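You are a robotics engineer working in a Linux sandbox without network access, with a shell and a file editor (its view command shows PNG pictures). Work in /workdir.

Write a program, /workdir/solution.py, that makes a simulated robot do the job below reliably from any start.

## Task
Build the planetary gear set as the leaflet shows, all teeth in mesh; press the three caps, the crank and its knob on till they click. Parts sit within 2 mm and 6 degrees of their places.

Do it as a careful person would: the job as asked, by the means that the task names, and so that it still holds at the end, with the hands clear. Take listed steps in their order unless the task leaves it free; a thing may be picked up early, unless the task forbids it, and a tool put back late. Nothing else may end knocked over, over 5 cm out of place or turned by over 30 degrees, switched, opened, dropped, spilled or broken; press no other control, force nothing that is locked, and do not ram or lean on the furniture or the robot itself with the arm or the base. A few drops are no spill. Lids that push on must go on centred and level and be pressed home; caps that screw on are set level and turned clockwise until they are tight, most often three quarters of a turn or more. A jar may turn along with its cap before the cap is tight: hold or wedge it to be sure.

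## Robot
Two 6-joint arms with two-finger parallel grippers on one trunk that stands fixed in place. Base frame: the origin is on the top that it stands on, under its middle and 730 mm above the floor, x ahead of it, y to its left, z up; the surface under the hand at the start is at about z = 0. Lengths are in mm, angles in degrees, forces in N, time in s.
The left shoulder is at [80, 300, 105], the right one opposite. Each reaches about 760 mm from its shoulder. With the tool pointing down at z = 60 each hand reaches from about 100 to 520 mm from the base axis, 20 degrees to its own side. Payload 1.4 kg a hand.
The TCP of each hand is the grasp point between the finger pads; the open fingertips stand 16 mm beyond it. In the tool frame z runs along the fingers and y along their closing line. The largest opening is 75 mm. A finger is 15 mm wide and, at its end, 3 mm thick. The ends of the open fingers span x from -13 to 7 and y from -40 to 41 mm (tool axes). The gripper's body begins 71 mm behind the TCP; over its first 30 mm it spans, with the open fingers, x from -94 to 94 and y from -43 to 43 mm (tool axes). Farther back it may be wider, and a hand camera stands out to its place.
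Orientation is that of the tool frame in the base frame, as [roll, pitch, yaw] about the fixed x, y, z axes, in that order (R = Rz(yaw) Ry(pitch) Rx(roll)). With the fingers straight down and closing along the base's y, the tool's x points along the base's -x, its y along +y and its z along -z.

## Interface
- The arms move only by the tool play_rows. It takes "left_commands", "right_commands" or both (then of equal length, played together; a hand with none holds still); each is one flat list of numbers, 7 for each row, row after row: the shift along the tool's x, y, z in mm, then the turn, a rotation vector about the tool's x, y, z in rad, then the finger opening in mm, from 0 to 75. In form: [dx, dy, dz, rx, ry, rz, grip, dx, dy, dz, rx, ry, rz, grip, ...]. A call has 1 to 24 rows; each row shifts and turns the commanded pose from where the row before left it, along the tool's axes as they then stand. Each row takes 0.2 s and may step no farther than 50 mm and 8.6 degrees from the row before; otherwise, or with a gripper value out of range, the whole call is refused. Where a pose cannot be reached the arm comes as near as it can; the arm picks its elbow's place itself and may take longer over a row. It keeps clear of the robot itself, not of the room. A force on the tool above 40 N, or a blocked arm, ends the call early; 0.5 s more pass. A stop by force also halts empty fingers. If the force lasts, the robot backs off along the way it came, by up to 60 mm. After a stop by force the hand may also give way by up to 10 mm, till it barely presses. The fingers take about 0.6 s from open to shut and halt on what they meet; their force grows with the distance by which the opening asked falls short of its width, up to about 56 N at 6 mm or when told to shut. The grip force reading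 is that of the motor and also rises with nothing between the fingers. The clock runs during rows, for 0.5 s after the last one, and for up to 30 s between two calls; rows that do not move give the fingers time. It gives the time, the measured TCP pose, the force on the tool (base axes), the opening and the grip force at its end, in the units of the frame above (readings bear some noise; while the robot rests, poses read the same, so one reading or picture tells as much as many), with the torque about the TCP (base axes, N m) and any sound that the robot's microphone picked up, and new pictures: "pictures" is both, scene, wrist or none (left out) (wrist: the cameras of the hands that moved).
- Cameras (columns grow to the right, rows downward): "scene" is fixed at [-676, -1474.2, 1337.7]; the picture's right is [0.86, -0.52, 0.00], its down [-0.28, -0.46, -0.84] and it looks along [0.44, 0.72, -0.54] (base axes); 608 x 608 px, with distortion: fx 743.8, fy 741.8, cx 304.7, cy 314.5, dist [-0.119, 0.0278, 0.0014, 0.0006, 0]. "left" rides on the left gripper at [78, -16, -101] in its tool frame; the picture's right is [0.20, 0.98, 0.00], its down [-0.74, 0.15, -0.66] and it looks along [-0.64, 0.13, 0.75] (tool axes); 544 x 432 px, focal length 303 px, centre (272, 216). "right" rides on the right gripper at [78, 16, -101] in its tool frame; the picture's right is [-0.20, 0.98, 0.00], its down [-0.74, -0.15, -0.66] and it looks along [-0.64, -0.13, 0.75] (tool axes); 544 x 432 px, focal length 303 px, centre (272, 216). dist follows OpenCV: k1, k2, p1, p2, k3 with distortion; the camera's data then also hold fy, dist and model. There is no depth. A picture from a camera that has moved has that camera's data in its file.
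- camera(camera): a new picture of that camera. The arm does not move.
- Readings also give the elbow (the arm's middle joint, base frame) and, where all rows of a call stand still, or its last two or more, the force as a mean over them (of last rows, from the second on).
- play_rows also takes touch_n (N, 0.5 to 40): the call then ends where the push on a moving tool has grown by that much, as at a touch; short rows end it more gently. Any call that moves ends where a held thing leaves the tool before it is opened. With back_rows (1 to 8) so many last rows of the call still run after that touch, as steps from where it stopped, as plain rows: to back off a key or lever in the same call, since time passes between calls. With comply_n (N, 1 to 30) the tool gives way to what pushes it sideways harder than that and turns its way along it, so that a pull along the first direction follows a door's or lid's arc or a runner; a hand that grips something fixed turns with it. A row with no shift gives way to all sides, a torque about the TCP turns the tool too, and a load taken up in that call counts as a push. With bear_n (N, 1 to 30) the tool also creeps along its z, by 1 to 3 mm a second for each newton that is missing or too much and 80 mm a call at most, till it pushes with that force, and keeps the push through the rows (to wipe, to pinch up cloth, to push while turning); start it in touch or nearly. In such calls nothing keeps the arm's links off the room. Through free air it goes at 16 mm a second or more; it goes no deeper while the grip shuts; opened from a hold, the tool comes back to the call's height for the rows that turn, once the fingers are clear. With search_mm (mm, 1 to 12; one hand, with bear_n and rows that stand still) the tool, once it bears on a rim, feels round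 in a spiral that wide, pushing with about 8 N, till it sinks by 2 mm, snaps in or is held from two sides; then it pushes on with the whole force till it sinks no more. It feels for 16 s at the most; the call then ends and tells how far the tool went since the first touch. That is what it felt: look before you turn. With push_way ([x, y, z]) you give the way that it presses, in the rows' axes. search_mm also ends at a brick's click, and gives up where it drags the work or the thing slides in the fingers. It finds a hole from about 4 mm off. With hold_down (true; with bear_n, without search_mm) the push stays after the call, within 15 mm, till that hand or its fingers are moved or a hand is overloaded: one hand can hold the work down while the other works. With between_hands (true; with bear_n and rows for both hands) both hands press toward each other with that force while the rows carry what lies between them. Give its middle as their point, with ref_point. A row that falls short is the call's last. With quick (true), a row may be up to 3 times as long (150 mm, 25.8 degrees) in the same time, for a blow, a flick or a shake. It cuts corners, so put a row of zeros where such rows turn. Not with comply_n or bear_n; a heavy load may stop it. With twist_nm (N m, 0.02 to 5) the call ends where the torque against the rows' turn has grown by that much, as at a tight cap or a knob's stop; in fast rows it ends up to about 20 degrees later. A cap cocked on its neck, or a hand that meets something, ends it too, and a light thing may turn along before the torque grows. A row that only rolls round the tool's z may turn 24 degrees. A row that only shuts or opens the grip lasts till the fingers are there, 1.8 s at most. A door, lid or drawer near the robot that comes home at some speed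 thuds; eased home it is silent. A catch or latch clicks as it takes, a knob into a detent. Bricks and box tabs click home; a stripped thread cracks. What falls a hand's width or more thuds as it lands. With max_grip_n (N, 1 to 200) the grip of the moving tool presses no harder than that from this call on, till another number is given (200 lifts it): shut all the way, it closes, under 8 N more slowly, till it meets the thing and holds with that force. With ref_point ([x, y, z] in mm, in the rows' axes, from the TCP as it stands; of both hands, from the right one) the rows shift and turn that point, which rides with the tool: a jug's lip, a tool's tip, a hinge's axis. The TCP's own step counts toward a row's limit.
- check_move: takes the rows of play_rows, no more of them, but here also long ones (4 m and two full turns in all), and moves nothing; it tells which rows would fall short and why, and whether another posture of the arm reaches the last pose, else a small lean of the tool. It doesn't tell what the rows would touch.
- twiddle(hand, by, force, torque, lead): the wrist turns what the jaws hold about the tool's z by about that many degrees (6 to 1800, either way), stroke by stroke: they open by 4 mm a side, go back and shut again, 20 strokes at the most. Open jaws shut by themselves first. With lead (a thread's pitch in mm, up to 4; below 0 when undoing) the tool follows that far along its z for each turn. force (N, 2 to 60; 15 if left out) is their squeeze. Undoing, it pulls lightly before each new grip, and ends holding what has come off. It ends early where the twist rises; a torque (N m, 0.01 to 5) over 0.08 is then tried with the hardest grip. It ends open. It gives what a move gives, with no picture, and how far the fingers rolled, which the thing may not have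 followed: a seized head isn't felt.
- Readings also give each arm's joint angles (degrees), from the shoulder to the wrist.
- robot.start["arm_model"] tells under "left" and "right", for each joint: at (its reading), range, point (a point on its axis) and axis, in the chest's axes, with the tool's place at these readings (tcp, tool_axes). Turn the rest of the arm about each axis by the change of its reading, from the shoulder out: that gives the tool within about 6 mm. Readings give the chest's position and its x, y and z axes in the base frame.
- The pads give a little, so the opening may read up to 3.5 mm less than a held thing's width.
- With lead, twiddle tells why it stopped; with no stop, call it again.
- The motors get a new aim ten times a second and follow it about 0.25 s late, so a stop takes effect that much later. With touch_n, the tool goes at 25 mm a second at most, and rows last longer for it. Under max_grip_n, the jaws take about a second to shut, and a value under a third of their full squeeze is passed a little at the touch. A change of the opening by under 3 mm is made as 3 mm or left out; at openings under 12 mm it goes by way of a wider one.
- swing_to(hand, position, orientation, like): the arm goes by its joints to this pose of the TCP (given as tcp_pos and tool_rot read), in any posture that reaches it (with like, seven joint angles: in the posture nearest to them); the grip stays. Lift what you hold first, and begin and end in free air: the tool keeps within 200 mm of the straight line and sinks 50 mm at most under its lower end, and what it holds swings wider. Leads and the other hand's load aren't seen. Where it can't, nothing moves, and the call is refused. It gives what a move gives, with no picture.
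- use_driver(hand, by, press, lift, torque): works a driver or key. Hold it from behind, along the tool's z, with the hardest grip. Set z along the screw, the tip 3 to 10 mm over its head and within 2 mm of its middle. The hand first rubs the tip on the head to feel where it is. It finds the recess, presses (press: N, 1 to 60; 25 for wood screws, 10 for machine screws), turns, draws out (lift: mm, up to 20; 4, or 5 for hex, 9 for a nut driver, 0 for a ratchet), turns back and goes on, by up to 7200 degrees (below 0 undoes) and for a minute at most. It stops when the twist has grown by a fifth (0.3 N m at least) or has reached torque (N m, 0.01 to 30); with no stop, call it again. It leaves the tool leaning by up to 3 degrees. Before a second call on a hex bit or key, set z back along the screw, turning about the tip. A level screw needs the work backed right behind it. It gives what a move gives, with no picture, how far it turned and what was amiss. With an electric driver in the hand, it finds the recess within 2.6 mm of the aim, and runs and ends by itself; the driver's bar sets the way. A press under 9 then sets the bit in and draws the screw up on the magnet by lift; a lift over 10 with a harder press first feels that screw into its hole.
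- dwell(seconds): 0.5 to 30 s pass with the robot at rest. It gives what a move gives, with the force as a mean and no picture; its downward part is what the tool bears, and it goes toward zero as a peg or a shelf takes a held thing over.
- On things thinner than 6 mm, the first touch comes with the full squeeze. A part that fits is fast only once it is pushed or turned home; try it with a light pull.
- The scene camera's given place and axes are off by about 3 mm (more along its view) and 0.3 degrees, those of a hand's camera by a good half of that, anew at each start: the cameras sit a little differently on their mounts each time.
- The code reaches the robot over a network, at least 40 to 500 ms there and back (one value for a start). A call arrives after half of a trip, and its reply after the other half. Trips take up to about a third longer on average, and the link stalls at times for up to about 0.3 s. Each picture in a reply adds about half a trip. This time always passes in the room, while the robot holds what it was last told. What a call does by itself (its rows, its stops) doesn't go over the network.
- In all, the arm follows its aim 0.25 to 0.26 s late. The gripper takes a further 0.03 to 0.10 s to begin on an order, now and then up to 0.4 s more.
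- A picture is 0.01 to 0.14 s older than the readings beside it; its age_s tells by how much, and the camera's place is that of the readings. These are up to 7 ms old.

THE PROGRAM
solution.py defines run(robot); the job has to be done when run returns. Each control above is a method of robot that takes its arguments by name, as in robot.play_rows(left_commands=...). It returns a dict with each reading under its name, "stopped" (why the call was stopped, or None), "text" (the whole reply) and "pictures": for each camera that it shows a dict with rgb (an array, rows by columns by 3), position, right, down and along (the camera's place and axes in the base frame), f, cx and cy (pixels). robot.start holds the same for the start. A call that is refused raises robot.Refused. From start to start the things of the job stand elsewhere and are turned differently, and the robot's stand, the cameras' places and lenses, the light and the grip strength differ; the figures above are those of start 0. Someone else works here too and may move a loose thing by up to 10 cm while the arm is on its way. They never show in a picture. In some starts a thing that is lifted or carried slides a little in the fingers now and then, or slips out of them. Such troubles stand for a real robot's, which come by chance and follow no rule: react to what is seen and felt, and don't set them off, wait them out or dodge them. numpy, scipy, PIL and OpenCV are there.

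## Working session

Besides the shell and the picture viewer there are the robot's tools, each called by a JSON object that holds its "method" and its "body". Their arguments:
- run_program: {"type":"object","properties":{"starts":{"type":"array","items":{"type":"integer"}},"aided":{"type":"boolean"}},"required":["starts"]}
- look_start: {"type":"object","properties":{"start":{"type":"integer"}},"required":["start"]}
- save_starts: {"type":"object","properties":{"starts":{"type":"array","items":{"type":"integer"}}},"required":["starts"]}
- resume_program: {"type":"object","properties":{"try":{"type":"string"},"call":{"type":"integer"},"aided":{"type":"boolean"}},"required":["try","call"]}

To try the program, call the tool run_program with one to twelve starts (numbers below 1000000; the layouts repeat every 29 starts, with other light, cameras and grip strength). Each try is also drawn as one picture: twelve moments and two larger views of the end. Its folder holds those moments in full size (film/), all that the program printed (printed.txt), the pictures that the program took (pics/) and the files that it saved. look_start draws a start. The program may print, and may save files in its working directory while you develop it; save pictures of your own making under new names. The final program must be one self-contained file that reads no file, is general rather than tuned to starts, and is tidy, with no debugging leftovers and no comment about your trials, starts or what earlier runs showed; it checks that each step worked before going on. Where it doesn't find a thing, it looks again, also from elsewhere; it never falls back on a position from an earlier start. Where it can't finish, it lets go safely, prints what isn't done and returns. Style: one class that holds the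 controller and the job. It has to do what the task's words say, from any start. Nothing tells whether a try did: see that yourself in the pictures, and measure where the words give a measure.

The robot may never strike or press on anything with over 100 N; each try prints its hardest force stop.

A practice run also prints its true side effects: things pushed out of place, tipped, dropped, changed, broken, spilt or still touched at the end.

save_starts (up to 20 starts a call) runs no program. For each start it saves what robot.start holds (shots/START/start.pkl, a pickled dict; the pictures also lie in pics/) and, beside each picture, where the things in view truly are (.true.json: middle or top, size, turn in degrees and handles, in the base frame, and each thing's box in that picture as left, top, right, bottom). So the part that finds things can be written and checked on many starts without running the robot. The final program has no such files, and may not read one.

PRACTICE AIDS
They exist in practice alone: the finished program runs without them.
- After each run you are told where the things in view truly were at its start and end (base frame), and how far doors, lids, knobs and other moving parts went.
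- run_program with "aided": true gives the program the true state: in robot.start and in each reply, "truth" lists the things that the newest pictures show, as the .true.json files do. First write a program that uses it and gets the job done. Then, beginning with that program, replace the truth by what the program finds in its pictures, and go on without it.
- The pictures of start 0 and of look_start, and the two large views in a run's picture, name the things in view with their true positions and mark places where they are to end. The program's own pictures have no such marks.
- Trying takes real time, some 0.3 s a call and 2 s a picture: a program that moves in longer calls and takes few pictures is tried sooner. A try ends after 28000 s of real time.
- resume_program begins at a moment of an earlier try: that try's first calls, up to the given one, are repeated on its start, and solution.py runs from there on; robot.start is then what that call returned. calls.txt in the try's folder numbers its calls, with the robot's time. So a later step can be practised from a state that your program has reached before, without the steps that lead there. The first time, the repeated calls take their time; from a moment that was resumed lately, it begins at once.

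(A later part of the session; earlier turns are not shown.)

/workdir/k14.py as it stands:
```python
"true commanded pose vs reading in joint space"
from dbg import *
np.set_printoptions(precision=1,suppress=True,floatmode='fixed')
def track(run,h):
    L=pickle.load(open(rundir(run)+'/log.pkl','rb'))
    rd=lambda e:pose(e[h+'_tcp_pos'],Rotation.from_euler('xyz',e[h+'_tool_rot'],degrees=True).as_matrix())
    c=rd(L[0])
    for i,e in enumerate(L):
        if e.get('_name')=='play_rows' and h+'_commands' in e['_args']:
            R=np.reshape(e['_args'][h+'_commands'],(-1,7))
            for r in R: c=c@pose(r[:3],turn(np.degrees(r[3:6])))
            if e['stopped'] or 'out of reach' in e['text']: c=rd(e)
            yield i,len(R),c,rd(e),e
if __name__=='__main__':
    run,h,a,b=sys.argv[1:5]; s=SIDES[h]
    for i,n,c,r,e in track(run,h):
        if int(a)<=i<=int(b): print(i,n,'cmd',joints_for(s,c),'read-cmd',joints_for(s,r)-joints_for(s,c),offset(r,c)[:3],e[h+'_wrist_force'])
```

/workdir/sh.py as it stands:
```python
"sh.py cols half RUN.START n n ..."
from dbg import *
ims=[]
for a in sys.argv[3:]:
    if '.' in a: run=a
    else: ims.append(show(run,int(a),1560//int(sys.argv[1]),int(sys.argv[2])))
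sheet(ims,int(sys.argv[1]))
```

```bash
cd /workdir && cat src/f_see.py
```

```text
    def sight(self, view, mark, seen, information):
        """Keeps a sighting of a mark, something that lies flat on the table, to calibrate the arms by."""
        lever = np.eye(6)
        lever[:3, 3:] = np.radians(np.cross(np.eye(3), seen[:3, 3] - view.tool[:3, 3] - [0, 0, 150])).T
        noise = lever @ np.diag([0.35, 0.35, 0.25, 0.1, 0.1, 0.12]) ** 2 @ lever.T
        self.sightings.append(Record(
            arm=view.arm, joints=view.joints, bending=bending(view.arm.side, view.joints), mark=mark,
            relative=inverse(view.pose) @ seen, information=blurred(information, noise)))

    def sight_mat(self, view):
        fit = match_grid(view, heading(self.mat.pose))
        if fit:
            self.sight(view, self.mat, fit.pose, fit.information)
        return fit

    def sight_part(self, view, part, fit):
        if tilt(fit.pose) > 30 or self.is_propped(part.kind, fit.pose):
            return
        seen = nudged(fit.pose, np.linalg.solve(fit.information + np.diag(np.repeat([15.0, 8], 3) ** -2), fit.pull))
        part.mark = part.mark or Record(pose=at_rest(part.kind, fit.pose))
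        sight = np.r_[unit(seen[:3, 3] - view.pose[:3, 3]), 0, 0, 0]
        noise = np.diag([0, 0, 0, 0.4, 0.4, 0.2 if part.kind.period > 30 else 100]) ** 2 + 2 * np.outer(sight, sight)
        self.sight(view, part.mark, nearest_copy(part.kind, seen, part.mark.pose, twins=True),
                   blurred(fit.information, noise))

    def calibrate(self, softnesses=(400, 40, 12)):
        """Solves for the arms' errors and the marks' places that explain all sightings best."""
        marks = {id(sighting.mark): sighting.mark for sighting in self.sightings}
        count = len(ERROR_SPREAD)
        columns = {key: 2 * count + 3 * index + np.arange(3) for index, key in enumerate(marks)}
        for softness in softnesses:
            stiffness = np.r_[np.tile(ERROR_SPREAD ** -2.0, 2), np.full(3 * len(marks), 1e-3)]
            normal = np.diag(stiffness)
            right = -stiffness * np.r_[self.arms[0].errors, self.arms[1].errors, np.zeros(3 * len(marks))]
            for sighting in self.sightings:
                arm = sighting.arm
                places, axes, tool = chain(arm.side, sighting.joints + sighting.bending @ arm.errors[:10])
                seen = tool @ arm.mount @ sighting.relative
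                places, axes = np.vstack([places, np.zeros((2, 3))]), np.vstack([axes, np.eye(2, 3)])
                twists = np.c_[np.radians(np.cross(axes, seen[:3, 3] - places)), axes].T
                slopes = np.c_[twists[:, :6] @ sighting.bending, np.eye(6, 3), twists[:, 6:], -np.eye(6)[:, [0, 1, 5]]]
                miss = offset(sighting.mark.pose, arm.stand @ seen)
                weight = sighting.information / (1 + miss @ sighting.information @ miss / softness)
                index = np.r_[count * (arm is self.arms[1]) + np.arange(count), columns[id(sighting.mark)]]
                normal[np.ix_(index, index)] += slopes.T @ weight @ slopes
                right[index] += slopes.T @ weight @ miss
            step = np.linalg.solve(normal, right)
            for arm, change in zip(self.arms, step[:2 * count].reshape(2, -1)):
                arm.errors = arm.errors + change
                arm.stand = nudged(np.eye(4), np.r_[arm.errors[10:], 0])
            for key, mark in marks.items():
                x, y, yaw = step[columns[key]]
                mark.pose = nudged(mark.pose, np.array([x, y, 0, 0, 0, yaw]))

    def likeliest_twin(self, view, part, place, hidden):
        """Adds what this view tells of a part's detail; gives the turn that all views so far ask for.

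        A cap can only be upside down after a mishap; in the shade of the fingers its top looks like its bore.
        """
        settled = CAP.name not in self.upset or self.is_held(part) or among(part, self.fitted)
        if len(part.kind.twins) == 1 or part.kind is CAP and settled:
            return np.eye(4)
        part.evidence = part.evidence + twin_evidence(view, part.kind, place, hidden)
        best = int(np.argmax(part.evidence))
        part.evidence = np.roll(part.evidence, -best)
        return part.kind.twins[best]

    # ------------------------------------------------------------ surveying

    def survey(self):
        """Looks over the table with both hands and lists what lies there; doubtful finds get a closer look."""
        views, earlier = self.look_around(), [part for part in self.loose if not self.is_held(part)]
        self.loose, doubtful = [arm.held for arm in self.arms if arm.held], []
        wanted = [BASE] * (not self.fitted) + STEPS[len(self.fitted):]

        def lacking(kind):
            return sum(other is kind for other in wanted) - sum(part.kind is kind for part in self.loose)

        for kind in (BASE, RING, CARRIER, SUN, CRANK, PLANET, CAP, KNOB):
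            if lacking(kind):
                found = self.gather(views, kind)
                for part in found:
                    if any(math.dist(middle_of(part), middle_of(other)) < 20 for other in self.refuted):
                        part.score = min(part.score, 0.9)
                found.sort(key=lambda part: -part.score)
                sure = [part for part in found if part.score > 1 or kind is BASE][:lacking(kind)]
                doubtful += [part for part in earlier if part.kind is kind] + found[len(sure):len(sure) + 4]
                self.loose += sure
        for view in views:
            self.aim(view)
        for part in self.loose + doubtful:
            if part.mark:
                part.pose = nearest_copy(part.kind, part.mark.pose, part.pose, twins=True)
        if self.fitted:
            for view in sorted(views, key=lambda view: -shows(view, BASE, self.base.pose)):
                if self.follow_set(view, FAIR) or self.search_set(view):
                    break
        else:
            self.base = next((part for part in self.loose if part.kind is BASE), self.base)
            self.drop_record(self.base)
        self.map_room(views)
        for part in doubtful:
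            if self.base and part.kind is not BASE and lacking(part.kind) and self.is_new(part.kind, part.pose):
                self.confirm(part)

    def look_around(self):
        """Views of the whole table, each time from slightly other places."""
        views, aside = [], wrap(-7.0 * self.surveys, 16)
        for arm in self.arms:
            for distance, bearing, yaw, opening in OUTLOOKS:
                arm.grip = arm.grip if arm.held else opening
                self.travel(arm, self.outlook(arm, distance, bearing + aside, yaw - 1.5 * aside))
                views.append(self.look(arm))
            if not self.surveys:
                self.calibrate_mount(arm, views[-len(OUTLOOKS):])
            arm.parked = True
        self.surveys += 1
        for view in sorted(views, key=lambda view: -likeness(view, "mat").mean()):
            self.aim(view)
            if self.sight_mat(view):
                self.calibrate()
        return views

    def is_held(self, part):
        return among(part, [arm.held for arm in self.arms])

    def drop_record(self, part):
        self.loose = [other for other in self.loose if other is not part]

    def is_new(self, kind, place, but=None):
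        """Whether a part found at this pose is not one that is known already."""
        known = [part for part in self.loose if part is not but and not self.is_held(part)]
        known += [part for part in self.fitted if part.kind is kind]
        return all(math.dist(apply(place, kind.middle)[:2], apply(self.place_of(part), part.kind.middle)[:2]) > 13
                   for part in known)

    def is_propped(self, kind, place):
        """Whether a loose part that is seen at this pose has fallen on the base."""
        if not self.base or kind is BASE:
            return False
        seen, flat = (apply(own, kind.shape.points) for own in (place, at_rest(kind, place)))
        return (np.hypot(*(seen - self.base.pose[:3, 3])[:, :2].T).min() < 66
                and seen[:, 2].max() > flat[:, 2].max() + 4)

    def lie(self, kind, place):
        """How a loose part lies that is seen at this pose."""
        return place if self.is_propped(kind, place) else at_rest(kind, place)

    def confirm(self, part):
        """Has a closer look at a doubtful find, and lists it if it is a part."""
        with suppress(Setback):
            kind, view = part.kind, self.inspect(self.oversee(self.arms, part))
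            fits = [fit for fit in detect(view, kind, FAIR, kind.name in self.upset) + [self.follow_part(view, part)]
                    if fit and fit.score > 0.66 and self.is_new(kind, fit.pose)
                    and -8 < (fit.pose - self.lie(kind, fit.pose))[2, 3] < 3.5]
            if fits:
                fit = max(fits, key=lambda fit: fit.score)
                part.pose, part.mark, part.evidence = self.lie(kind, fit.pose), None, 0 * part.evidence
                self.fix_part(view, part, fit.pose)
                self.loose.append(part)

    def gather(self, views, kind):
        """The finds of a kind in these views, the likeliest first; each find betters the calibration."""
        parts, gate = [], 70 if kind.period >= 10 and kind is not PLANET else 22
        for view in views:
            self.aim(view)
            known = len(self.sightings)
            for fit in detect(view, kind, ROUGH, kind.name in self.upset):
                found = Record(kind=kind, pose=self.lie(kind, fit.pose), mark=None, score=0.0,
                               evidence=np.zeros(len(kind.twins)))
                if self.fitted and not self.is_new(kind, found.pose):
                    continue
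                alike = [part for part in parts if abs(part.pose[2, 2] ** 2 - found.pose[2, 2] ** 2) < 0.5]
                part = min(alike, key=lambda part: math.dist(middle_of(part), middle_of(found)), default=None)
                if part is None or math.dist(middle_of(part), middle_of(found)) > gate:
                    part = found
                    parts.append(part)
                grounded = on_table(view, kind, fit.pose)
                part.score += fit.score ** 2 * (0.15 + grounded)
                seen = nearest_copy(kind, fit.pose, part.pose, twins=True)
                part.pose = part.pose @ self.likeliest_twin(view, part, seen, view.hidden)
                if grounded > 0.6 and fit.score > 0.55:
                    self.sight_part(view, part, fit)
            view.maps = {name: view.maps[name] for name in ("backdrop", "mat", "wood") if name in view.maps}
            if len(self.sightings) > known:
                self.calibrate()
                for part in parts:
                    if part.mark:
                        part.pose = nearest_copy(kind, part.mark.pose, part.pose, twins=True)
        parts.sort(key=lambda part: -part.score)
        return [part for rank, part in enumerate(parts)
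                if all(math.dist(middle_of(part), middle_of(better)) > 13 for better in parts[:rank])]

    def map_room(self, views):
        """Maps how far each point is from what is not the job's: the leaflets behind the mat, and all else.

        Wherever no view shows mat or wood, something may stand that rises as steeply as a leaflet.
        """
        cells = np.moveaxis(np.indices(GRID_SIZE[:2] + (1,)), 0, -1)[:, :, 0] * CELL + GRID_START
        mat, wood = np.zeros((2,) + GRID_SIZE[:2])
        for view in views:
            spots = project(view, cells)
            shown = (sample(view.hidden, spots, 1.0) < 0.1) & (apply(inverse(view.pose), cells)[..., 2] > 50)
            for seen, colour in ((mat, "mat"), (wood, "wood")):
                np.maximum(seen, shown * sample(cv2.blur(likeness(view, colour), (5, 5)), spots), out=seen)
        labels = ndimage.label(ndimage.binary_opening(mat > 0.6, iterations=2))[0]
        green = labels == np.argmax(np.bincount(labels.ravel())[1:], axis=0) + 1 if labels.any() else labels == 0
        x = cells[..., 0]
        far = np.percentile((x * green).max(axis=0)[green.any(axis=0)], 60)
        own = distances(cells, self.posts() * [1, 1, 1, 1, 0] + [0, 0, 0, 0, 100]) < 16
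        free = ndimage.binary_opening((mat + wood > 0.6) | own | (x < 170), iterations=2, border_value=1)
        heights = np.maximum(np.minimum(2.1 * CELL * ndimage.distance_transform_edt(~free), 135),
                             np.minimum(2.1 * (x - far), 280) * ~free)
        self.room = CELL * ndimage.distance_transform_edt(np.arange(1, GRID_SIZE[2] + 1) * CELL > heights[..., None])

    # ------------------------------------------------------------ close looks

    def inspect(self, arm):
        """Takes a picture and brings up to date the load, the calibration, the set and the loose parts in it."""
        view = self.look(arm)
        if arm.held:
            x, y, z = (inverse(self.base.pose) @ view.tool @ arm.in_hand)[:3, 3]
            if z > self.top() + 9 or math.hypot(x, y) > 70:
                self.follow_load(view)
        self.sight_mat(view)
        parts = [part for part in self.loose if part is not arm.held and shows(view, part.kind, part.pose) > 0.3
                 and math.dist(middle_of(part), view.pose[:3, 3]) < 330]
        fits = [(part, self.follow_part(view, part)) for part in parts]
        if shows(view, BASE, self.base.pose) > 0.2:
            fits.append((self.base, self.follow_set(view, FAIR)))
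        fits = [(part, fit) for part, fit in fits if fit]
        for part, fit in fits:
            if part.mark and math.dist(part.mark.pose[:2, 3], fit.pose[:2, 3]) > 12:
                part.mark = None
            self.sight_part(view, part, fit)
        before = view.pose
        self.calibrate((40, 12))
        self.aim(view)
        view.seen = []
        for part, fit in fits:
            place = view.pose @ inverse(before) @ fit.pose
            part.pose = self.lie(part.kind, place)
            if self.follow_set(view, FINE) if part is self.base else self.fix_part(view, part, place):
                view.seen.append(part)
        return view

    def follow_part(self, view, part):
        """The fit of a loose part near where it was last seen."""
        turns = (0, 1 / 3, -1 / 3) if 0 < part.kind.period <= 30 else (0,)
        return best_match(view, part.kind, [part.pose @ spin(2, part.kind.period * share) for share in turns], FAIR)

    def fix_part(self, view, part, place):
        """Takes a loose part's pose from a close fit that starts at this place."""
        fit = match(view, [member(part.kind, view.hidden)], place, FINE, (2.5, 2, 2), expected=part.pose)
        if fit:
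            part.pose = self.lie(part.kind, fit.pose @ self.likeliest_twin(view, part, fit.pose, view.hidden))
        return fit

    def members(self, view, place):
        """The base and the parts on it, each with the mask of what may hide it."""
        group, hidden = [], view.hidden
        for part in self.fitted[::-1]:
            play = (0.8 if part.kind is KNOB else 0.4 if part.kind is RING else 0.2, 3.0 if part.kind.period else 0.01)
            group.insert(0, member(part.kind, hidden, part.seat, play, part.home[:2, 3]))
            hidden = np.maximum(hidden, grown(cover(view, part.kind.shape, place @ part.seat), 3))
        return [member(BASE, hidden)] + group

    def match_set(self, view, start, slack):
        """The fit of the base with all that is on it, if it convinces."""
        group = self.members(view, start)
        fit = match(view, group, start, slack, (2.5, 2, 2) if slack is FINE else (12, 8, 5, 3, 2, 2))
        home = group[:1 + self.done()]
        agreeing, total = sum(one.count for one in home), sum(one.total for one in home)
        if fit and fit.count > 60 and agreeing > total / 2 and group[0].share > 0.45:
            fit.group = group
            return fit
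        return None

    def follow_set(self, view, slack):
        """Takes the pose of the base, and how its parts are turned, from this view."""
        if slack is FAIR and self.on_base(CRANK):
            self.follow_crank(view)
        fit = self.match_set(view, self.base.pose, slack)
        if not fit:
            return None
        for part, one in zip(self.fitted, fit.group[1:]):
            if part.kind is KNOB:
                part.seat = part.home = self.seats(KNOB)[0]
            elif one.count > 20 and one.share > 0.55 and (slack is FINE or part.kind is CRANK):
                part.seat = one.seat @ self.likeliest_twin(view, part, fit.pose @ one.seat, one.hidden)
        self.base.pose = fit.pose if slack is FINE else at_rest(BASE, fit.pose)
        if slack is FINE and len(self.fitted) < 2:
            self.base.pose = fit.pose @ self.likeliest_twin(view, self.base, fit.pose, view.hidden)
        return fit

    def follow_crank(self, view):
        """Notices if the crank has swung far round."""
        place, angles = self.base.pose @ self.on_base(CRANK)[0], wrap(np.arange(0, 360, 4))
        colour = likeness(view, CRANK.colour) * (view.hidden < 0.5)
        amounts = [np.sum(colour * cover(view, CRANK.shape, place @ spin(2, angle))) for angle in angles]
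        best = int(np.argmax(amounts))
        if amounts[best] > 1.2 * amounts[0] and filled(view, CRANK, place @ spin(2, angles[best])) > 0.6:
            self.turn_train(angles[best])

    def turn_train(self, angle):
        """Notes that the crank has turned by this angle, and the gears with it."""
        for part in self.fitted:
            part.seat = part.seat @ spin(2, angle * GEARING.get(part.kind.name, 0))
            if part.kind is KNOB:
                part.seat = part.home = self.seats(KNOB)[0]

    def search_set(self, view):
        """Looks for the set all over this view, in case it has been moved."""
        starts = [pose(found.pose[:3, 3] * [1, 1, 0]) @ spin(2, heading(self.base.pose) + angle)
                  for found in detect(view, RING if self.fitted else BASE, ROUGH) for angle in range(-50, 61, 10)]
        starts += [shift(*aside) @ self.base.pose for aside in circle(9, 6)]
        fits = [fit for fit in (self.match_set(view, start, FAIR) for start in starts) if fit]
        if fits:
            best = max(fits, key=lambda fit: fit.count - abs(wrap(heading(fit.pose) - heading(self.base.pose))) / 3)
            self.base.pose, self.base.mark = at_rest(BASE, best.pose), None
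            self.base.evidence = 0 * self.base.evidence
        return bool(fits)

    def follow_load(self, view):
        """Measures how the held part sits in the fingers; it may have slid down or up, or swung, in them."""
        arm, kind = view.arm, view.arm.held.kind
        pads, seat = view.tool @ shift(z=10), shift(z=-10) @ arm.gripped
        last = view.tool @ arm.in_hand @ inverse(seat)
        level = unit(np.cross(pads[:3, 1], [0, 0, 1]))

        def attempt(start, slack, axes):
            return match(view, [member(kind, view.hand, seat)], start, slack, axes=axes, expected=pads)

        fit = attempt(last, (1.0, 0.4, 0.4, 0.7, 1.5, 2.5), pads[:3, :3])
        if not fit or fit.share < 0.55 or math.dist(fit.pose[:3, 3], pads[:3, 3]) > 1.8:
            upright = np.c_[level, pads[:3, 1], np.cross(level, pads[:3, 1])]
            fits = [attempt(shift(z=drop) @ last @ spin(1, swing), (0.6, 0.4, 3, 1, 6, 4), upright)
                    for drop in (0, -3, -6, 3) for swing in (0, 12, -12)]
            slid = max((other for other in fits if other), key=lambda other: other.count, default=None)
            better = slid and slid.share > 0.55 and (not fit or slid.count > 1.25 * fit.count + 2 or fit.share > 0.55)
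            if better and spills(view, kind, slid.pose @ seat, pads @ seat) > 0.04:
                fit, arm.gripped = slid, inverse(view.tool) @ slid.pose @ seat
        arm.hold.seen = fit and fit.count >= 6 and fit.share > 0.4
        if arm.hold.seen:
            twin = self.likeliest_twin(view, arm.held, fit.pose @ seat, view.hand)
            arm.in_hand, arm.gripped = inverse(view.tool) @ fit.pose @ seat @ twin, arm.gripped @ twin
            arm.held.pose = arm.held.pose @ twin
            self.aim(view)
        return fit
```

```bash
cd /workdir && python sh.py 4 90 41.89 300 303 307 311 322 333 354 364
```

```text
(no output)
```

View /workdir/v/a.png

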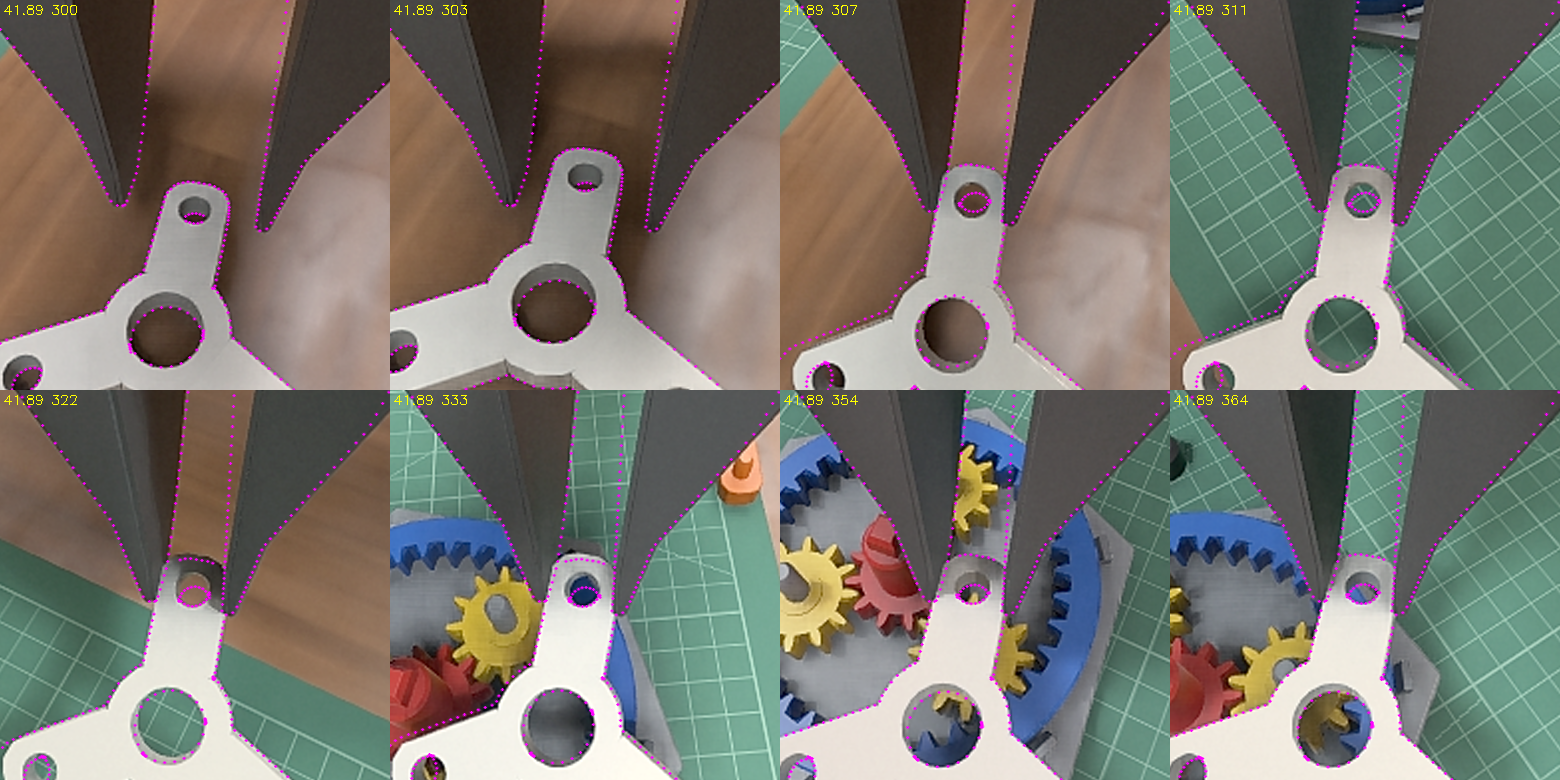

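```bash
cd /workdir && python k14.py 41.89 left 303 380 | cut -c1-170 | head -90; python pic.py 4 0.7 41.89 291 307 311 322 333 354 364 374
```

```text
304 1 cmd [ 74.0  10.3 118.4  52.3  87.7  -5.9] read-cmd [-0.3 -0.2  0.1 -0.2 -0.1 -0.1] [ 1.0 -0.0  0.2] [-0.3, 1.5, 0.5]
305 6 cmd [ 74.0   6.8 111.4  62.6  87.6  -6.0] read-cmd [-0.2  0.8 -0.2 -0.1 -0.1 -0.2] [ 1.0 -0.3 -2.7] [0.6, 0.9, -1.3]
308 24 cmd [53.8 32.8 76.8 69.6 76.0 83.3] read-cmd [ 0.1 -0.0  0.1 -0.1  0.0 -0.4] [-0.8  0.3 -0.4] [2.3, -2.9, -0.9]
309 5 cmd [51.1 36.1 72.3 70.5 74.5 95.0] read-cmd [-0.3 -0.0  0.1 -0.1  0.0 -0.6] [ 1.8  1.7 -0.6] [-4.0, 4.6, -1.8]
312 2 cmd [51.1 36.5 74.9 67.5 74.4 95.4] read-cmd [-0.2 -0.0 -0.3  0.4  0.1 -0.5] [1.2 1.2 1.5] [3.4, -2.5, 0.6]
313 2 cmd [51.1 37.0 77.2 64.7 74.4 95.3] read-cmd [-0.1 -0.1 -0.1  0.2  0.2 -0.4] [0.9 1.1 1.2] [-0.9, 0.4, 0.2]
314 2 cmd [51.1 37.8 79.4 61.6 74.3 95.3] read-cmd [-0.4 -0.6 -0.8  1.2 -0.5 -0.4] [1.2 0.6 9.0] [1.6, -0.3, 3.2]
315 1 cmd [51.2 38.2 79.9 61.0 74.8 95.4] read-cmd [-0.6 -1.1 -0.4  0.8 -1.2 -0.4] [ 1.7  0.0 11.9] [4.4, -2.0, 4.0]
316 1 cmd [51.4 38.5 79.6 61.2 75.2 95.3] read-cmd [-0.7 -1.4 -0.2  0.5 -1.5 -0.3] [ 2.1 -0.2 13.5] [0.4, 1.6, 4.4]
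317 3 cmd [50.9 36.7 78.3 63.3 73.7 95.3] read-cmd [-0.3  0.4  0.2  0.2 -0.2 -0.3] [-0.1  2.4 -3.6] [0.3, 0.3, -1.5]
318 24 cmd [62.5 39.1 67.6 73.7 84.6 21.8] read-cmd [-0.2 -0.1  0.1 -0.0 -0.0  0.1] [1.1 0.7 0.4] [-3.2, 7.0, -1.3]
319 24 cmd [ 77.9  43.4  59.7  79.0  99.2 -75.1] read-cmd [-0.3 -0.4  0.8 -0.7 -0.3 -0.1] [ 1.5  0.7 -0.7] [1.3, -2.2, 0.3]
320 5 cmd [ 79.7  43.9  58.8  79.6 100.9 -86.3] read-cmd [-0.1 -0.4  0.6 -0.2 -0.3  0.1] [-0.0  1.8  0.1] [-1.4, 6.4, -2.2]
323 1 cmd [ 79.6  44.0  58.7  79.6 101.2 -86.6] read-cmd [-0.3 -0.1 -0.0  0.2 -0.5  0.2] [0.7 1.4 0.5] [-0.6, 0.8, -0.7]
324 2 cmd [ 79.7  43.8  62.1  76.2 101.4 -86.6] read-cmd [-0.3 -0.1  0.4 -0.0 -0.3  0.0] [ 1.5  2.3 -1.4] [-1.3, 8.3, -1.4]
325 2 cmd [ 79.8  44.1  64.9  73.0 101.2 -86.5] read-cmd [-0.2 -0.4  0.3  0.1 -0.1 -0.0] [0.6 1.7 1.3] [1.1, -1.7, 0.0]
326 2 cmd [ 79.7  44.7  67.1  70.4 101.1 -86.5] read-cmd [-0.0 -0.4 -0.9  1.0  0.3 -0.0] [ 0.9 -0.3  7.4] [-0.5, -1.1, 2.3]
327 1 cmd [ 79.6  44.8  67.8  69.8 100.9 -86.5] read-cmd [ 0.1 -0.5 -1.1  1.0  0.7 -0.0] [ 1.4 -1.5  9.6] [-0.4, -1.1, 3.7]
328 1 cmd [ 79.5  44.8  68.1  69.7 100.6 -86.5] read-cmd [ 0.3 -0.6 -1.1  0.9  1.1  0.0] [ 1.3 -2.2 10.6] [-1.0, 4.6, 2.6]
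329 1 cmd [ 79.4  44.9  68.1  69.7 100.3 -86.5] read-cmd [ 0.4 -0.9 -0.8  0.6  1.3  0.0] [ 1.3 -2.8 11.8] [-0.6, -2.0, 3.5]
330 3 cmd [ 79.9  44.0  65.6  72.1 101.8 -86.4] read-cmd [-0.2 -0.2  0.8 -0.4 -0.1 -0.3] [ 0.9  2.1 -2.2] [0.1, 0.2, -1.6]
331 23 cmd [ 49.3  11.0 108.7  70.1  99.2 -55.6] read-cmd [ 0.2  0.2  0.2 -0.9 -0.2 -0.1] [ 0.5 -2.8 -2.5] [1.3, -3.8, 1.0]
334 1 cmd [ 49.1  10.9 109.1  70.1  99.4 -55.6] read-cmd [ 0.2  0.0  0.2 -0.8 -0.4 -0.1] [ 0.1 -2.7 -1.9] [1.0, -2.2, -0.4]
335 1 cmd [ 49.0  11.1 109.1  70.1  99.5 -55.7] read-cmd [ 0.1 -0.1  0.2 -0.8 -0.4 -0.0] [ 0.3 -2.7 -1.6] [0.2, -0.6, 0.8]
336 2 cmd [ 49.0  12.1 111.3  67.1  99.5 -55.7] read-cmd [-0.0 -0.2  0.0 -0.4 -0.5 -0.3] [ 0.3 -2.1 -0.3] [0.3, 0.4, 0.3]
337 2 cmd [ 49.1  13.1 113.3  63.9  99.6 -55.5] read-cmd [-0.0 -0.6 -0.8  1.0  1.0  0.1] [2.9 0.9 6.8] [-0.7, -1.8, 3.1]
338 1 cmd [ 49.1  13.4 113.8  63.0  98.7 -55.7] read-cmd [ 0.1 -0.5 -0.6  1.0  1.6  0.3] [3.3 2.0 6.7] [-3.2, 2.2, 4.1]
339 1 cmd [ 49.0  13.4 113.8  62.9  98.2 -55.8] read-cmd [ 0.0 -0.5 -0.6  1.0  1.9  0.3] [3.9 3.1 6.9] [-0.4, 0.5, 2.8]
340 1 cmd [ 49.0  13.4 113.8  62.9  97.9 -55.9] read-cmd [ 0.0 -0.5 -0.6  1.1  2.2  0.3] [4.3 3.6 7.4] [0.3, 0.6, 2.2]
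341 1 cmd [ 49.0  13.3 113.7  63.0  98.1 -55.8] read-cmd [ 0.0 -0.5 -0.5  0.9  2.0  0.2] [4.1 3.6 6.6] [-0.4, -1.9, 3.2]
342 1 cmd [ 49.1  13.3 113.7  63.0  98.0 -55.8] read-cmd [ 0.0 -0.4 -0.6  1.1  2.1  0.2] [4.1 4.0 6.7] [-1.4, 1.9, 2.1]
343 1 cmd [ 49.1  13.3 113.7  62.9  97.9 -55.8] read-cmd [ 0.1 -0.5 -0.5  1.0  2.2  0.2] [4.2 3.9 6.9] [-0.8, 0.0, 2.8]
344 1 cmd [ 49.0  13.4 113.7  62.8  97.7 -55.8] read-cmd [ 0.1 -0.5 -0.5  1.1  2.3  0.2] [4.3 4.1 7.3] [0.6, -1.6, 3.2]
345 1 cmd [ 49.0  13.4 113.7  62.8  97.6 -55.8] read-cmd [-0.1 -0.5 -0.6  1.1  2.2  0.1] [4.8 4.5 7.3] [-0.7, -0.3, 3.4]
346 1 cmd [ 49.1  13.4 113.8  62.7  97.6 -55.8] read-cmd [-0.1 -0.4 -0.7  1.2  2.3  0.1] [5.1 4.5 7.1] [1.0, -0.3, 3.0]
347 1 cmd [ 49.1  13.4 113.8  62.7  97.5 -55.8] read-cmd [-0.0 -0.4 -0.6  1.1  2.4  0.0] [5.2 4.4 7.3] [0.6, 0.1, 3.8]
348 1 cmd [ 49.1  13.4 113.8  62.6  97.3 -55.8] read-cmd [ 0.1 -0.4 -0.7  1.3  2.5  0.1] [4.7 4.1 7.7] [0.7, 0.7, 3.7]
349 1 cmd [ 49.0  13.4 113.9  62.6  97.2 -55.8] read-cmd [ 0.2 -0.5 -0.7  1.3  2.6  0.1] [4.8 4.2 8.1] [0.1, -0.5, 2.7]
350 2 cmd [ 49.0  14.6 115.6  59.7  96.9 -55.7] read-cmd [ 0.2 -1.4 -1.6  2.8  2.8  0.1] [ 5.7  3.7 16.2] [1.5, -2.0, 9.9]
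351 2 cmd [ 49.2  12.9 113.3  63.4  97.9 -55.7] read-cmd [-0.2  0.2 -0.2  0.3  0.6 -0.1] [1.7 2.0 0.5] [-1.5, 1.5, -0.7]
352 24 cmd [13.5 22.1 96.9 75.3 79.8 27.9] read-cmd [-0.1  0.1 -0.2  0.1  0.2 -0.4] [0.8 0.9 0.2] [3.6, -1.2, 0.2]
355 1 cmd [13.6 21.8 97.4 74.4 80.7 28.4] read-cmd [ 0.1  0.3 -0.6  0.4  0.0 -0.0] [ 0.8 -0.7  0.8] [-3.3, 1.1, -0.2]
356 1 cmd [13.6 21.6 97.6 74.2 80.8 28.2] read-cmd [-0.1  0.2 -0.0 -0.0 -0.2 -0.1] [ 0.1  0.0 -0.8] [1.8, -0.8, 0.9]
357 1 cmd [13.7 21.7 97.2 74.5 81.0 28.3] read-cmd [-0.0  0.1  0.1 -0.1  0.0  0.0] [-0.2  0.2 -0.7] [-0.4, 0.6, -0.9]
358 2 cmd [13.7 22.7 99.5 71.2 80.9 28.2] read-cmd [-0.2 -0.7 -1.2  1.6 -0.1 -0.0] [1.4 0.5 8.9] [3.8, 0.1, 7.3]
359 1 cmd [ 13.8  23.2 100.3  70.2  81.0  28.2] read-cmd [-0.2 -1.6 -1.5  2.1 -0.4 -0.2] [ 1.2 -0.5 14.3] [-0.6, 1.7, 9.0]
360 1 cmd [ 13.8  23.8 100.5  69.8  81.3  28.3] read-cmd [-0.4 -2.0 -1.6  2.5 -0.8 -0.3] [ 1.2 -0.7 17.6] [1.2, 1.2, 10.5]
361 3 cmd [13.3 21.6 98.3 73.4 79.7 28.0] read-cmd [-0.2 -0.0 -0.1  0.1  0.2 -0.2] [0.2 1.6 0.2] [-2.0, 0.1, -0.3]
362 12 cmd [ 31.6  25.3  91.5  77.0  89.1 -12.4] read-cmd [-0.5 -0.2  0.3 -0.1 -0.3 -0.3] [0.2 1.8 0.1] [-0.7, 1.0, -0.6]
365 1 cmd [ 32.0  25.5  91.5  76.8  90.0 -12.2] read-cmd [-0.3 -0.2  0.0  0.1 -0.2 -0.3] [0.5 1.1 0.8] [0.7, -0.5, 0.4]
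366 2 cmd [ 32.0  26.2  93.8  73.8  89.9 -12.1] read-cmd [-0.3 -0.2 -0.2  0.1 -0.1 -0.4] [1.2 0.8 1.4] [-2.6, 0.5, -0.1]
367 2 cmd [ 32.0  27.1  95.9  70.9  89.8 -12.0] read-cmd [-0.1 -0.7 -0.9  1.4  0.0 -0.3] [0.8 0.2 7.9] [1.6, -1.9, 5.8]
368 1 cmd [ 31.8  27.5  96.4  70.1  89.8 -12.0] read-cmd [-0.1 -1.0 -1.5  2.1  0.0 -0.3] [ 1.0  0.3 11.9] [0.7, -1.3, 6.0]
369 1 cmd [ 31.8  27.7  96.7  69.5  89.8 -12.1] read-cmd [-0.1 -1.3 -1.8  2.5  0.1 -0.2] [ 1.5  0.1 14.4] [2.0, -1.2, 8.1]
370 3 cmd [ 31.9  26.2  94.0  73.4  89.6 -12.2] read-cmd [-0.1  0.2  0.2 -0.3  0.0 -0.3] [ 0.5  0.6 -1.8] [-1.9, 1.3, -1.0]
371 24 cmd [  1.6  -0.6 122.9  61.6  75.8  74.2] read-cmd [-0.0  0.3 -0.2  0.2  0.2 -0.3] [-0.2  0.8 -0.5] [1.6, 1.0, 0.4]
372 1 cmd [  0.8  -1.2 123.6  61.4  75.5  76.3] read-cmd [-0.2  0.6 -0.4  0.4  0.2 -0.5] [ 0.3  1.5 -0.5] [1.7, 0.2, -0.1]
375 1 cmd [  0.8  -1.6 124.1  60.6  75.5  76.5] read-cmd [-0.3  0.6 -0.6  0.5  0.2 -0.5] [ 0.7  1.9 -0.1] [3.2, -1.0, 0.3]
376 2 cmd [  0.9  -0.5 126.5  57.1  75.5  76.5] read-cmd [-0.2  0.2 -0.5  0.6  0.2 -0.5] [0.0 1.5 1.0] [-0.5, 0.2, -0.3]
377 2 cmd [  0.8   1.0 128.5  53.7  75.5  76.5] read-cmd [-0.3 -0.5 -1.0  1.6 -0.3 -0.5] [0.2 0.3 6.5] [-0.1, 0.5, 5.7]
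378 1 cmd [  0.9   1.5 128.8  53.0  75.8  76.5] read-cmd [-0.4 -0.7 -1.3  2.0 -1.0 -0.6] [ 0.6 -1.1  9.5] [-1.9, 0.7, 5.9]
379 1 cmd [  0.9   1.7 129.0  52.7  76.3  76.6] read-cmd [-0.4 -0.9 -1.5  2.3 -1.4 -0.7] [ 0.8 -1.9 11.4] [-1.4, 1.8, 7.5]
380 1 cmd [  1.0   1.8 129.2  52.5  76.6  76.7] read-cmd [-0.6 -1.0 -1.5  2.4 -1.9 -0.9] [ 1.1 -2.6 12.7] [0.1, 1.6, 8.5]
```

View /workdir/v/a.png

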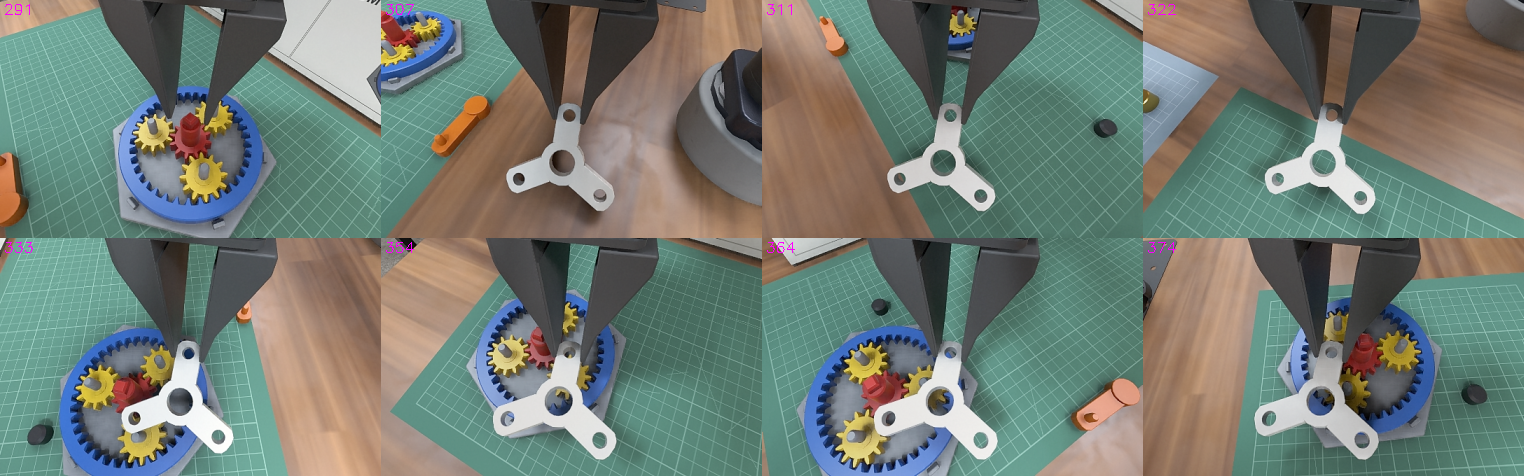

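```bash
cd /workdir && cat dbg.py | head -60; cat k14.py; sed -n 1,200p src/b_parts.py
```

```text
import glob,json,os
exec(open('/workdir/clean.py').read()+open('/workdir/wrap.py').read())
from pic import pics,rundir
src=open('/workdir/off.py').read(); exec(src[src.index('def sheet'):src.index('def svviews')])
class Replay:
    Refused=Exception
    def __init__(s,run,n): s.run=run; s.n=n; s.log=pickle.load(open(run+'/log.pkl','rb')); s.start=s.log[0]; s.files=pics(run)
    def picture(s,n):
        f=s.files[n]; d=json.load(open(f[:-3]+'json')); d['rgb']=cv2.imread(f)[...,::-1].copy(); d.update(s.log[n].get('_cam',{})); return d
    def camera(s,camera):
        s.n+=1
        while s.n not in s.files: s.n+=1
        return {'pictures':{camera:s.picture(s.n)}}
    def dwell(s,seconds):
        if s.log[s.n+1]['_name']=='dwell': s.n+=1
        n=s.n
        while s.log[n].get('_name','play_rows')=='camera': n-=1
        return s.log[n]
    def play_rows(s,**k):
        if s.log[s.n+1]['_name']=='play_rows': s.n+=1
        n=s.n
        while s.log[n].get('_name','play_rows')!='play_rows': n-=1
        return s.log[n]
def at(run,n):
    "state before camera call n -> g, arm"
    global P,OUT
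    run=rundir(run); m=n-1-(not os.path.exists(f'{run}/look{n-1}.pkl')); r=Replay(run,m); P=Proxy(r); P.n=m; OUT=sys.stdout
    g=loadstate(f'{run}/look{m}.pkl'); return g,g.arms['right' in r.files[n]]
def looks(run): return sorted(pics(rundir(run)))
def gray(v,m,box,size=420):
    w=Record(**v.__dict__); w.image=np.dstack([m*255]*3); return w
def show(run,n,size=390,half=55,inspect=True,gam=.75):
    global OUT
    n=max(k for k in looks(run) if k<=n); g,arm=at(run,n); OUT=open('/dev/null','w')
    try: v=g.inspect(arm) if inspect else g.look(arm)
    except Setback as e: g,arm=at(run,n); OUT=open('/dev/null','w'); v=g.look(arm)
    items=[(fingers(v.opening),v.tool,v.hand*0)]
    if arm.held: items.append((arm.held.kind.shape,v.tool@arm.in_hand,v.hand))
    else: items+=[(p.kind.shape,p.pose,v.hidden) for p in g.loose if math.dist(p.pose[:3,3],v.tool[:3,3])<90]
    if g.base and math.dist(g.base.pose[:2,3],v.tool[:2,3])<90:
        M=g.members(v,g.base.pose); items+=[(m.kind.shape,g.base.pose@m.seat,m.hidden) for m in M]
    c=project(v,apply(v.tool,[0,0,14])); return overlay(v,items,size,np.r_[c-half,c+half],gam,f'{run} {n}')
"true commanded pose vs reading in joint space"
from dbg import *
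np.set_printoptions(precision=1,suppress=True,floatmode='fixed')
def track(run,h):
    L=pickle.load(open(rundir(run)+'/log.pkl','rb'))
    rd=lambda e:pose(e[h+'_tcp_pos'],Rotation.from_euler('xyz',e[h+'_tool_rot'],degrees=True).as_matrix())
    c=rd(L[0])
    for i,e in enumerate(L):
        if e.get('_name')=='play_rows' and h+'_commands' in e['_args']:
            R=np.reshape(e['_args'][h+'_commands'],(-1,7))
            for r in R: c=c@pose(r[:3],turn(np.degrees(r[3:6])))
            if e['stopped'] or 'out of reach' in e['text']: c=rd(e)
            yield i,len(R),c,rd(e),e
if __name__=='__main__':
    run,h,a,b=sys.argv[1:5]; s=SIDES[h]
    for i,n,c,r,e in track(run,h):
        if int(a)<=i<=int(b): print(i,n,'cmd',joints_for(s,c),'read-cmd',joints_for(s,r)-joints_for(s,c),offset(r,c)[:3],e[h+'_wrist_force'])
# ---------------------------------------------------------------- the parts
# A part's origin is the middle of its foot, on its main axis; gears have a tooth along x.

PINS = circle(30, 3)
PLATE, GEAR_HEIGHT, CRANK_REACH, GRID_PITCH = 8.0, 10.5, 38.0, 10.0
DOWN = np.diag([-1.0, 1, -1, 1])


def tool_at(x, y, z, yaw, pitch):
    """A tool pose: the fingers point down, or ahead by the pitch; ahead is away from the hand's camera."""
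    return shift(x, y, z) @ spin(2, yaw) @ spin(1, -pitch) @ DOWN


def toothed(flank, count):
    """A gear's wall; its teeth have this flank and are thinned toward both faces."""
    levels = ((0.65, 0), (1, 1), (1, GEAR_HEIGHT - 1), (0.65, GEAR_HEIGHT))
    return loft(*[(repeated(mirrored(np.array(flank) * [1, width]), count), z) for width, z in levels])


def prism(outline, height):
    return loft((outline, 0), (outline, height))


def square(half):
    return box(-half, half, -half, half)


def discs(places, radius, top):
    """Upright posts that fill a part: x, y, the radius of the hollow's middle, half the width, the top."""
    return [(x, y, 0, radius, top) for x, y in places]


def grips(copies, centres, yaws, pitches, depth):
    """The tool poses that hold a part, as an array of symmetric copies by variants."""
    variants = [tool_at(*centre, yaw, pitch) @ shift((15 - depth) / 3, 0, -depth)
                for centre in centres for yaw in yaws for pitch in pitches]
    return np.array([spin(2, 360 * k / copies) @ np.array(variants) for k in range(copies)])


def thumbs(opening, *spots):
    """An opening, and the tool poses that set the lowest corner of the fingertips on one of these spots."""
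    return opening, np.array([[tool_at(*spot, yaw, pitch) @ shift(-4.5 * np.sign(pitch), 0, -15)
                               for yaw in range(0, 360, 15) for pitch in (-25, -15, -8, 8, 15, 25, 35)]
                              for spot in spots])


def kind_of_part(name, colour, bodies, period, posts, twins=(), detail=(), rests=(0,), falls=(), holds=(), **handling):
    """What is known of a kind of part.

    period is the turn after which its outline repeats (0: round). twins are poses that have the same
    outline and differ only in the detail. rests are the angles at which it may lean as it is laid out,
    falls those after a fall. holds are pairs of a width and the grips that take it; only the first
    will do for fitting the part. Of the handling, entry and release are the heights over its seat at
    which it starts to fit and at which it is let go; a part that clicks is pressed home; thumbs tells
    how to press on it with empty fingers.
    """
    shape = solid(*bodies, spacing=1.5 if period else 0.8)
    middle = (shape.points.min(axis=0) + shape.points.max(axis=0)) / 2 * ([0, 0, 1] if period < 360 else 1)
    if holds:
        widths = np.concatenate([np.full(tools.shape[1], width) for width, tools in holds])
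        handling.update(width=widths[0], widths=widths, fitting=np.arange(len(widths)) < holds[0][1].shape[1],
                        grips=np.concatenate([tools for _, tools in holds], axis=1))
    return Record(name=name, colour=colour, shape=shape, middle=middle, period=period, posts=np.array(posts, float),
                  twins=[np.eye(4), *twins], detail=solid(*detail, spacing=0.7) if detail else None, rests=rests,
                  falls=falls, **handling)


def make_kinds():
    leans, steep = range(-30, 51, 5), [*range(-150, -39, 5), *range(40, 151, 5)]
    teeth = toothed([(12.5, -2.15), (15, -1.7), (17, -0.75)], 12)
    pins = [lathe((3.5, PLATE), (3.5, 33.5), (2.1, 36), x=x, y=y) for x, y in PINS]
    lugs = [loft(*[(box(inner, 61, -4, 4) @ spin(2, angle)[:2, :2].T, z) for inner, z in ((56.6, PLATE), (58.6, 13))])
            for angle in range(0, 360, 60)]
    key = loft((square(4), 33.5), (square(4), 39), (square(2.8), 41))
    spoke = mirrored([(11.3, -8), (33, -8), (36.5, -6.3), (38, -2.8)])
    spider = repeated(np.vstack([spoke, circle(13.9, 24)[3:6]]), 3)
    bores = [lathe((8.1, 0), (8.1, 7.6))] + [lathe((3.8, 0), (3.8, 7.6), x=x, y=y) for x, y in PINS]
    lever = mirrored([(0, -7), (42, -7), (45, -5.6), (46.2, -2.8)])
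    return (
        kind_of_part("base", "grey", [prism(circle(70, 6), PLATE), *pins, *lugs], 60,
                     discs([(0, 0)], 68, PLATE) + discs(PINS, 3.5, 36) + discs([(0, 0)], 3.5, 28)
                     + discs(circle(58.8, 6), 4.5, 13), twins=[spin(2, 60)], detail=pins),
        kind_of_part("ring gear", "blue",
                     [[prism(circle(56, 72), GEAR_HEIGHT), toothed([(47.6, -2.1), (43.4, -0.95)], 36)]], 10,
                     [(0, 0, 49.7, 6.3, GEAR_HEIGHT)], falls=(15,),
                     holds=[(12.8, spin(2, 5) @ grips(36, [(49.6, 0, 7)], (90, -90), leans, 11))],
                     entry=5, release=0.3, clicks=False, thumbs=thumbs(0, (51.5, 0, GEAR_HEIGHT))),
        kind_of_part("planet gear", "yellow",
                     [[teeth, lathe((3.75, 0), (3.75, GEAR_HEIGHT))],
                      [lathe((7, 10), (7, 12)), lathe((3.75, 10), (3.75, 12))]], 30,
                     discs([(0, 0)], 17, GEAR_HEIGHT) + discs([(0, 0)], 7, 12),
                     holds=[(33.2, grips(12, [(0, 0, 7.5)], (15,), leans, 12))],
                     entry=28, release=7.5, clicks=False, thumbs=thumbs(17, (0, 0, GEAR_HEIGHT))),
        kind_of_part("sun gear", "red", [teeth, lathe((7.3, 10), (7.3, 32.8), (6.6, 33.5)), key], 30,
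                     discs([(0, 0)], 17, GEAR_HEIGHT) + discs([(0, 0)], 7.3, 33.5) + discs([(0, 0)], 5.6, 41),
                     twins=[spin(2, 30), spin(2, 60)], detail=[key], falls=(113,),
                     holds=[(14.6, grips(12, [(0, 0, 25)], (0, 15), leans, 7)),
                            (33.2, grips(12, [(0, 0, 5)], (15,), steep, 11))],
                     entry=20, release=0.5, clicks=False, thumbs=thumbs(0, (0, 0, 41))),
        kind_of_part("planet carrier", "white", [[prism(spider, 7.6), *bores]], 120,
                     discs([(0, 0)], 13.9, 7.6) + discs(np.vstack([PINS, PINS * 0.65]), 8, 7.6),
                     holds=[(16, grips(3, [(24, 0, 5.2), (29, 0, 5.2)], (0, 180), leans, 12))],
                     entry=21, release=0.5, clicks=False, thumbs=thumbs(20, (0, 0, 7.6))),
        kind_of_part("pin cap", "black", [lathe((6.5, 0), (7, 0.5), (7, 10.2), (5.3, 11.9))], 0,
                     discs([(0, 0)], 7, 12), twins=[shift(z=11.9) @ spin(1, 180)],
                     holds=[(14, grips(24, [(0, 0, 7.5)], (0,), leans, 10.5)),
                            (14, grips(24, [(0, 0, 5.5)], (0,), steep, 12))],
                     entry=6.3, release=0, clicks=True, thumbs=thumbs(0, (0, 0, 11.9))),
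        kind_of_part("crank", "orange",
                     [lathe((10, 0), (10, 10.8), (9.4, 11.4)), prism(lever, 9),
                      lathe((2.9, 9), (2.9, 16.3), (1.9, 18), x=CRANK_REACH)], 360,
                     discs([(0, 0)], 10, 11.4) + discs([(x, 0) for x in (12, 21, 30, 39)], 7, 9)
                     + discs([(CRANK_REACH, 0)], 3, 18),
                     holds=[(20, grips(1, [(0, 0, 7)], (-10, 0, 10, 170, 180, 190), leans, 11)),
                            (5.8, grips(1, [(CRANK_REACH, 0, 15)], range(0, 360, 30), range(-20, 31, 10), 12))],
                     entry=7, release=0, clicks=True, thumbs=thumbs(0, (0, 0, 11.4))),
        kind_of_part("crank knob", "green", [lathe((6.1, 0), (7.5, 1.4), (7.5, 18.6), (6.1, 20))], 0,
                     discs([(0, 0)], 7.5, 20), twins=[shift(z=20) @ spin(1, 180)], rests=(90, 0),
                     holds=[(15, grips(24, [(0, 0, 14)], (0,), range(-145, 146, 5), 11))],
                     entry=9, release=0, clicks=True, thumbs=thumbs(0, (0, 0, 20))))


BASE, RING, PLANET, SUN, CARRIER, CAP, CRANK, KNOB = make_kinds()
# How far each part turns with the crank, and the leaflet's order.
GEARING = {CRANK.name: 1, SUN.name: 1, PLANET.name: -1, RING.name: -1 / 3}
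STEPS = [RING, PLANET, PLANET, PLANET, SUN, CARRIER, CAP, CAP, CAP, CRANK, KNOB]


def posts_of(kind, place):
    """The posts that fill a part at this pose; one that is not upright gets a row along its axis."""
    if tilt(place) < 10:
        posts = kind.posts.copy()
        posts[:, :2] = apply(place, posts[:, :3] * [1, 1, 0])[:, :2]
        return posts + [0, 0, 0, 0, place[2, 3]]
    radius = np.hypot(*(kind.shape.points - kind.middle)[:, :2].T).max()
    axis = apply(place, kind.middle + np.outer([-0.5, 0, 0.5], [0, 0, kind.middle[2]]))
    return np.array(discs(axis[:, :2], radius, apply(place, kind.shape.points)[:, 2].max()))


def nearest_copy(kind, place, reference, twins=False):
    """Of the poses that look the same as this one, the one that is turned least from the reference."""
    period = kind.period * (1 if twins or not kind.period else len(kind.twins))
    options = []
    for twin in kind.twins if twins and not kind.period else [np.eye(4)]:
        between = inverse(place @ twin) @ reference
        angle = math.degrees(math.atan2(between[1, 0] - between[0, 1], between[0, 0] + between[1, 1]))
        options.append(place @ twin @ spin(2, angle - wrap(angle, period) if period else angle))
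    return max(options, key=lambda option: np.trace(option[:3, :3].T @ reference[:3, :3]))


def leaning(kind, lean):
    """The pose of a part that touches the table and leans by this angle; its middle is over the origin."""
    level = spin(1, lean) @ spin(2, 15)
    x, y, _ = apply(level, kind.middle)
    return shift(-x, -y, -apply(level, kind.shape.points)[:, 2].min()) @ level


def at_rest(kind, place):
    """The nearest pose in which a part lies flat on the table."""
    axis = place[:3, 2]
    if abs(axis[2]) > 0.7:
        level = spin(2, heading(place)) @ spin(0, 180 * (axis[2] < 0))
    else:
        level = spin(2, math.degrees(math.atan2(axis[1], axis[0]))) @ leaning(kind, max([90, *kind.falls]))
    x, y, _ = apply(place, kind.middle) - apply(level, kind.middle)
    return shift(x, y, -apply(level, kind.shape.points)[:, 2].min()) @ level


def copies(kind, place):
    """All poses in which a part does the same as in this one."""
    return np.array([place @ spin(2, 360 * k / len(kind.grips)) for k in range(len(kind.grips))])


def middle_of(part):
    return apply(part.pose, part.kind.middle)
```

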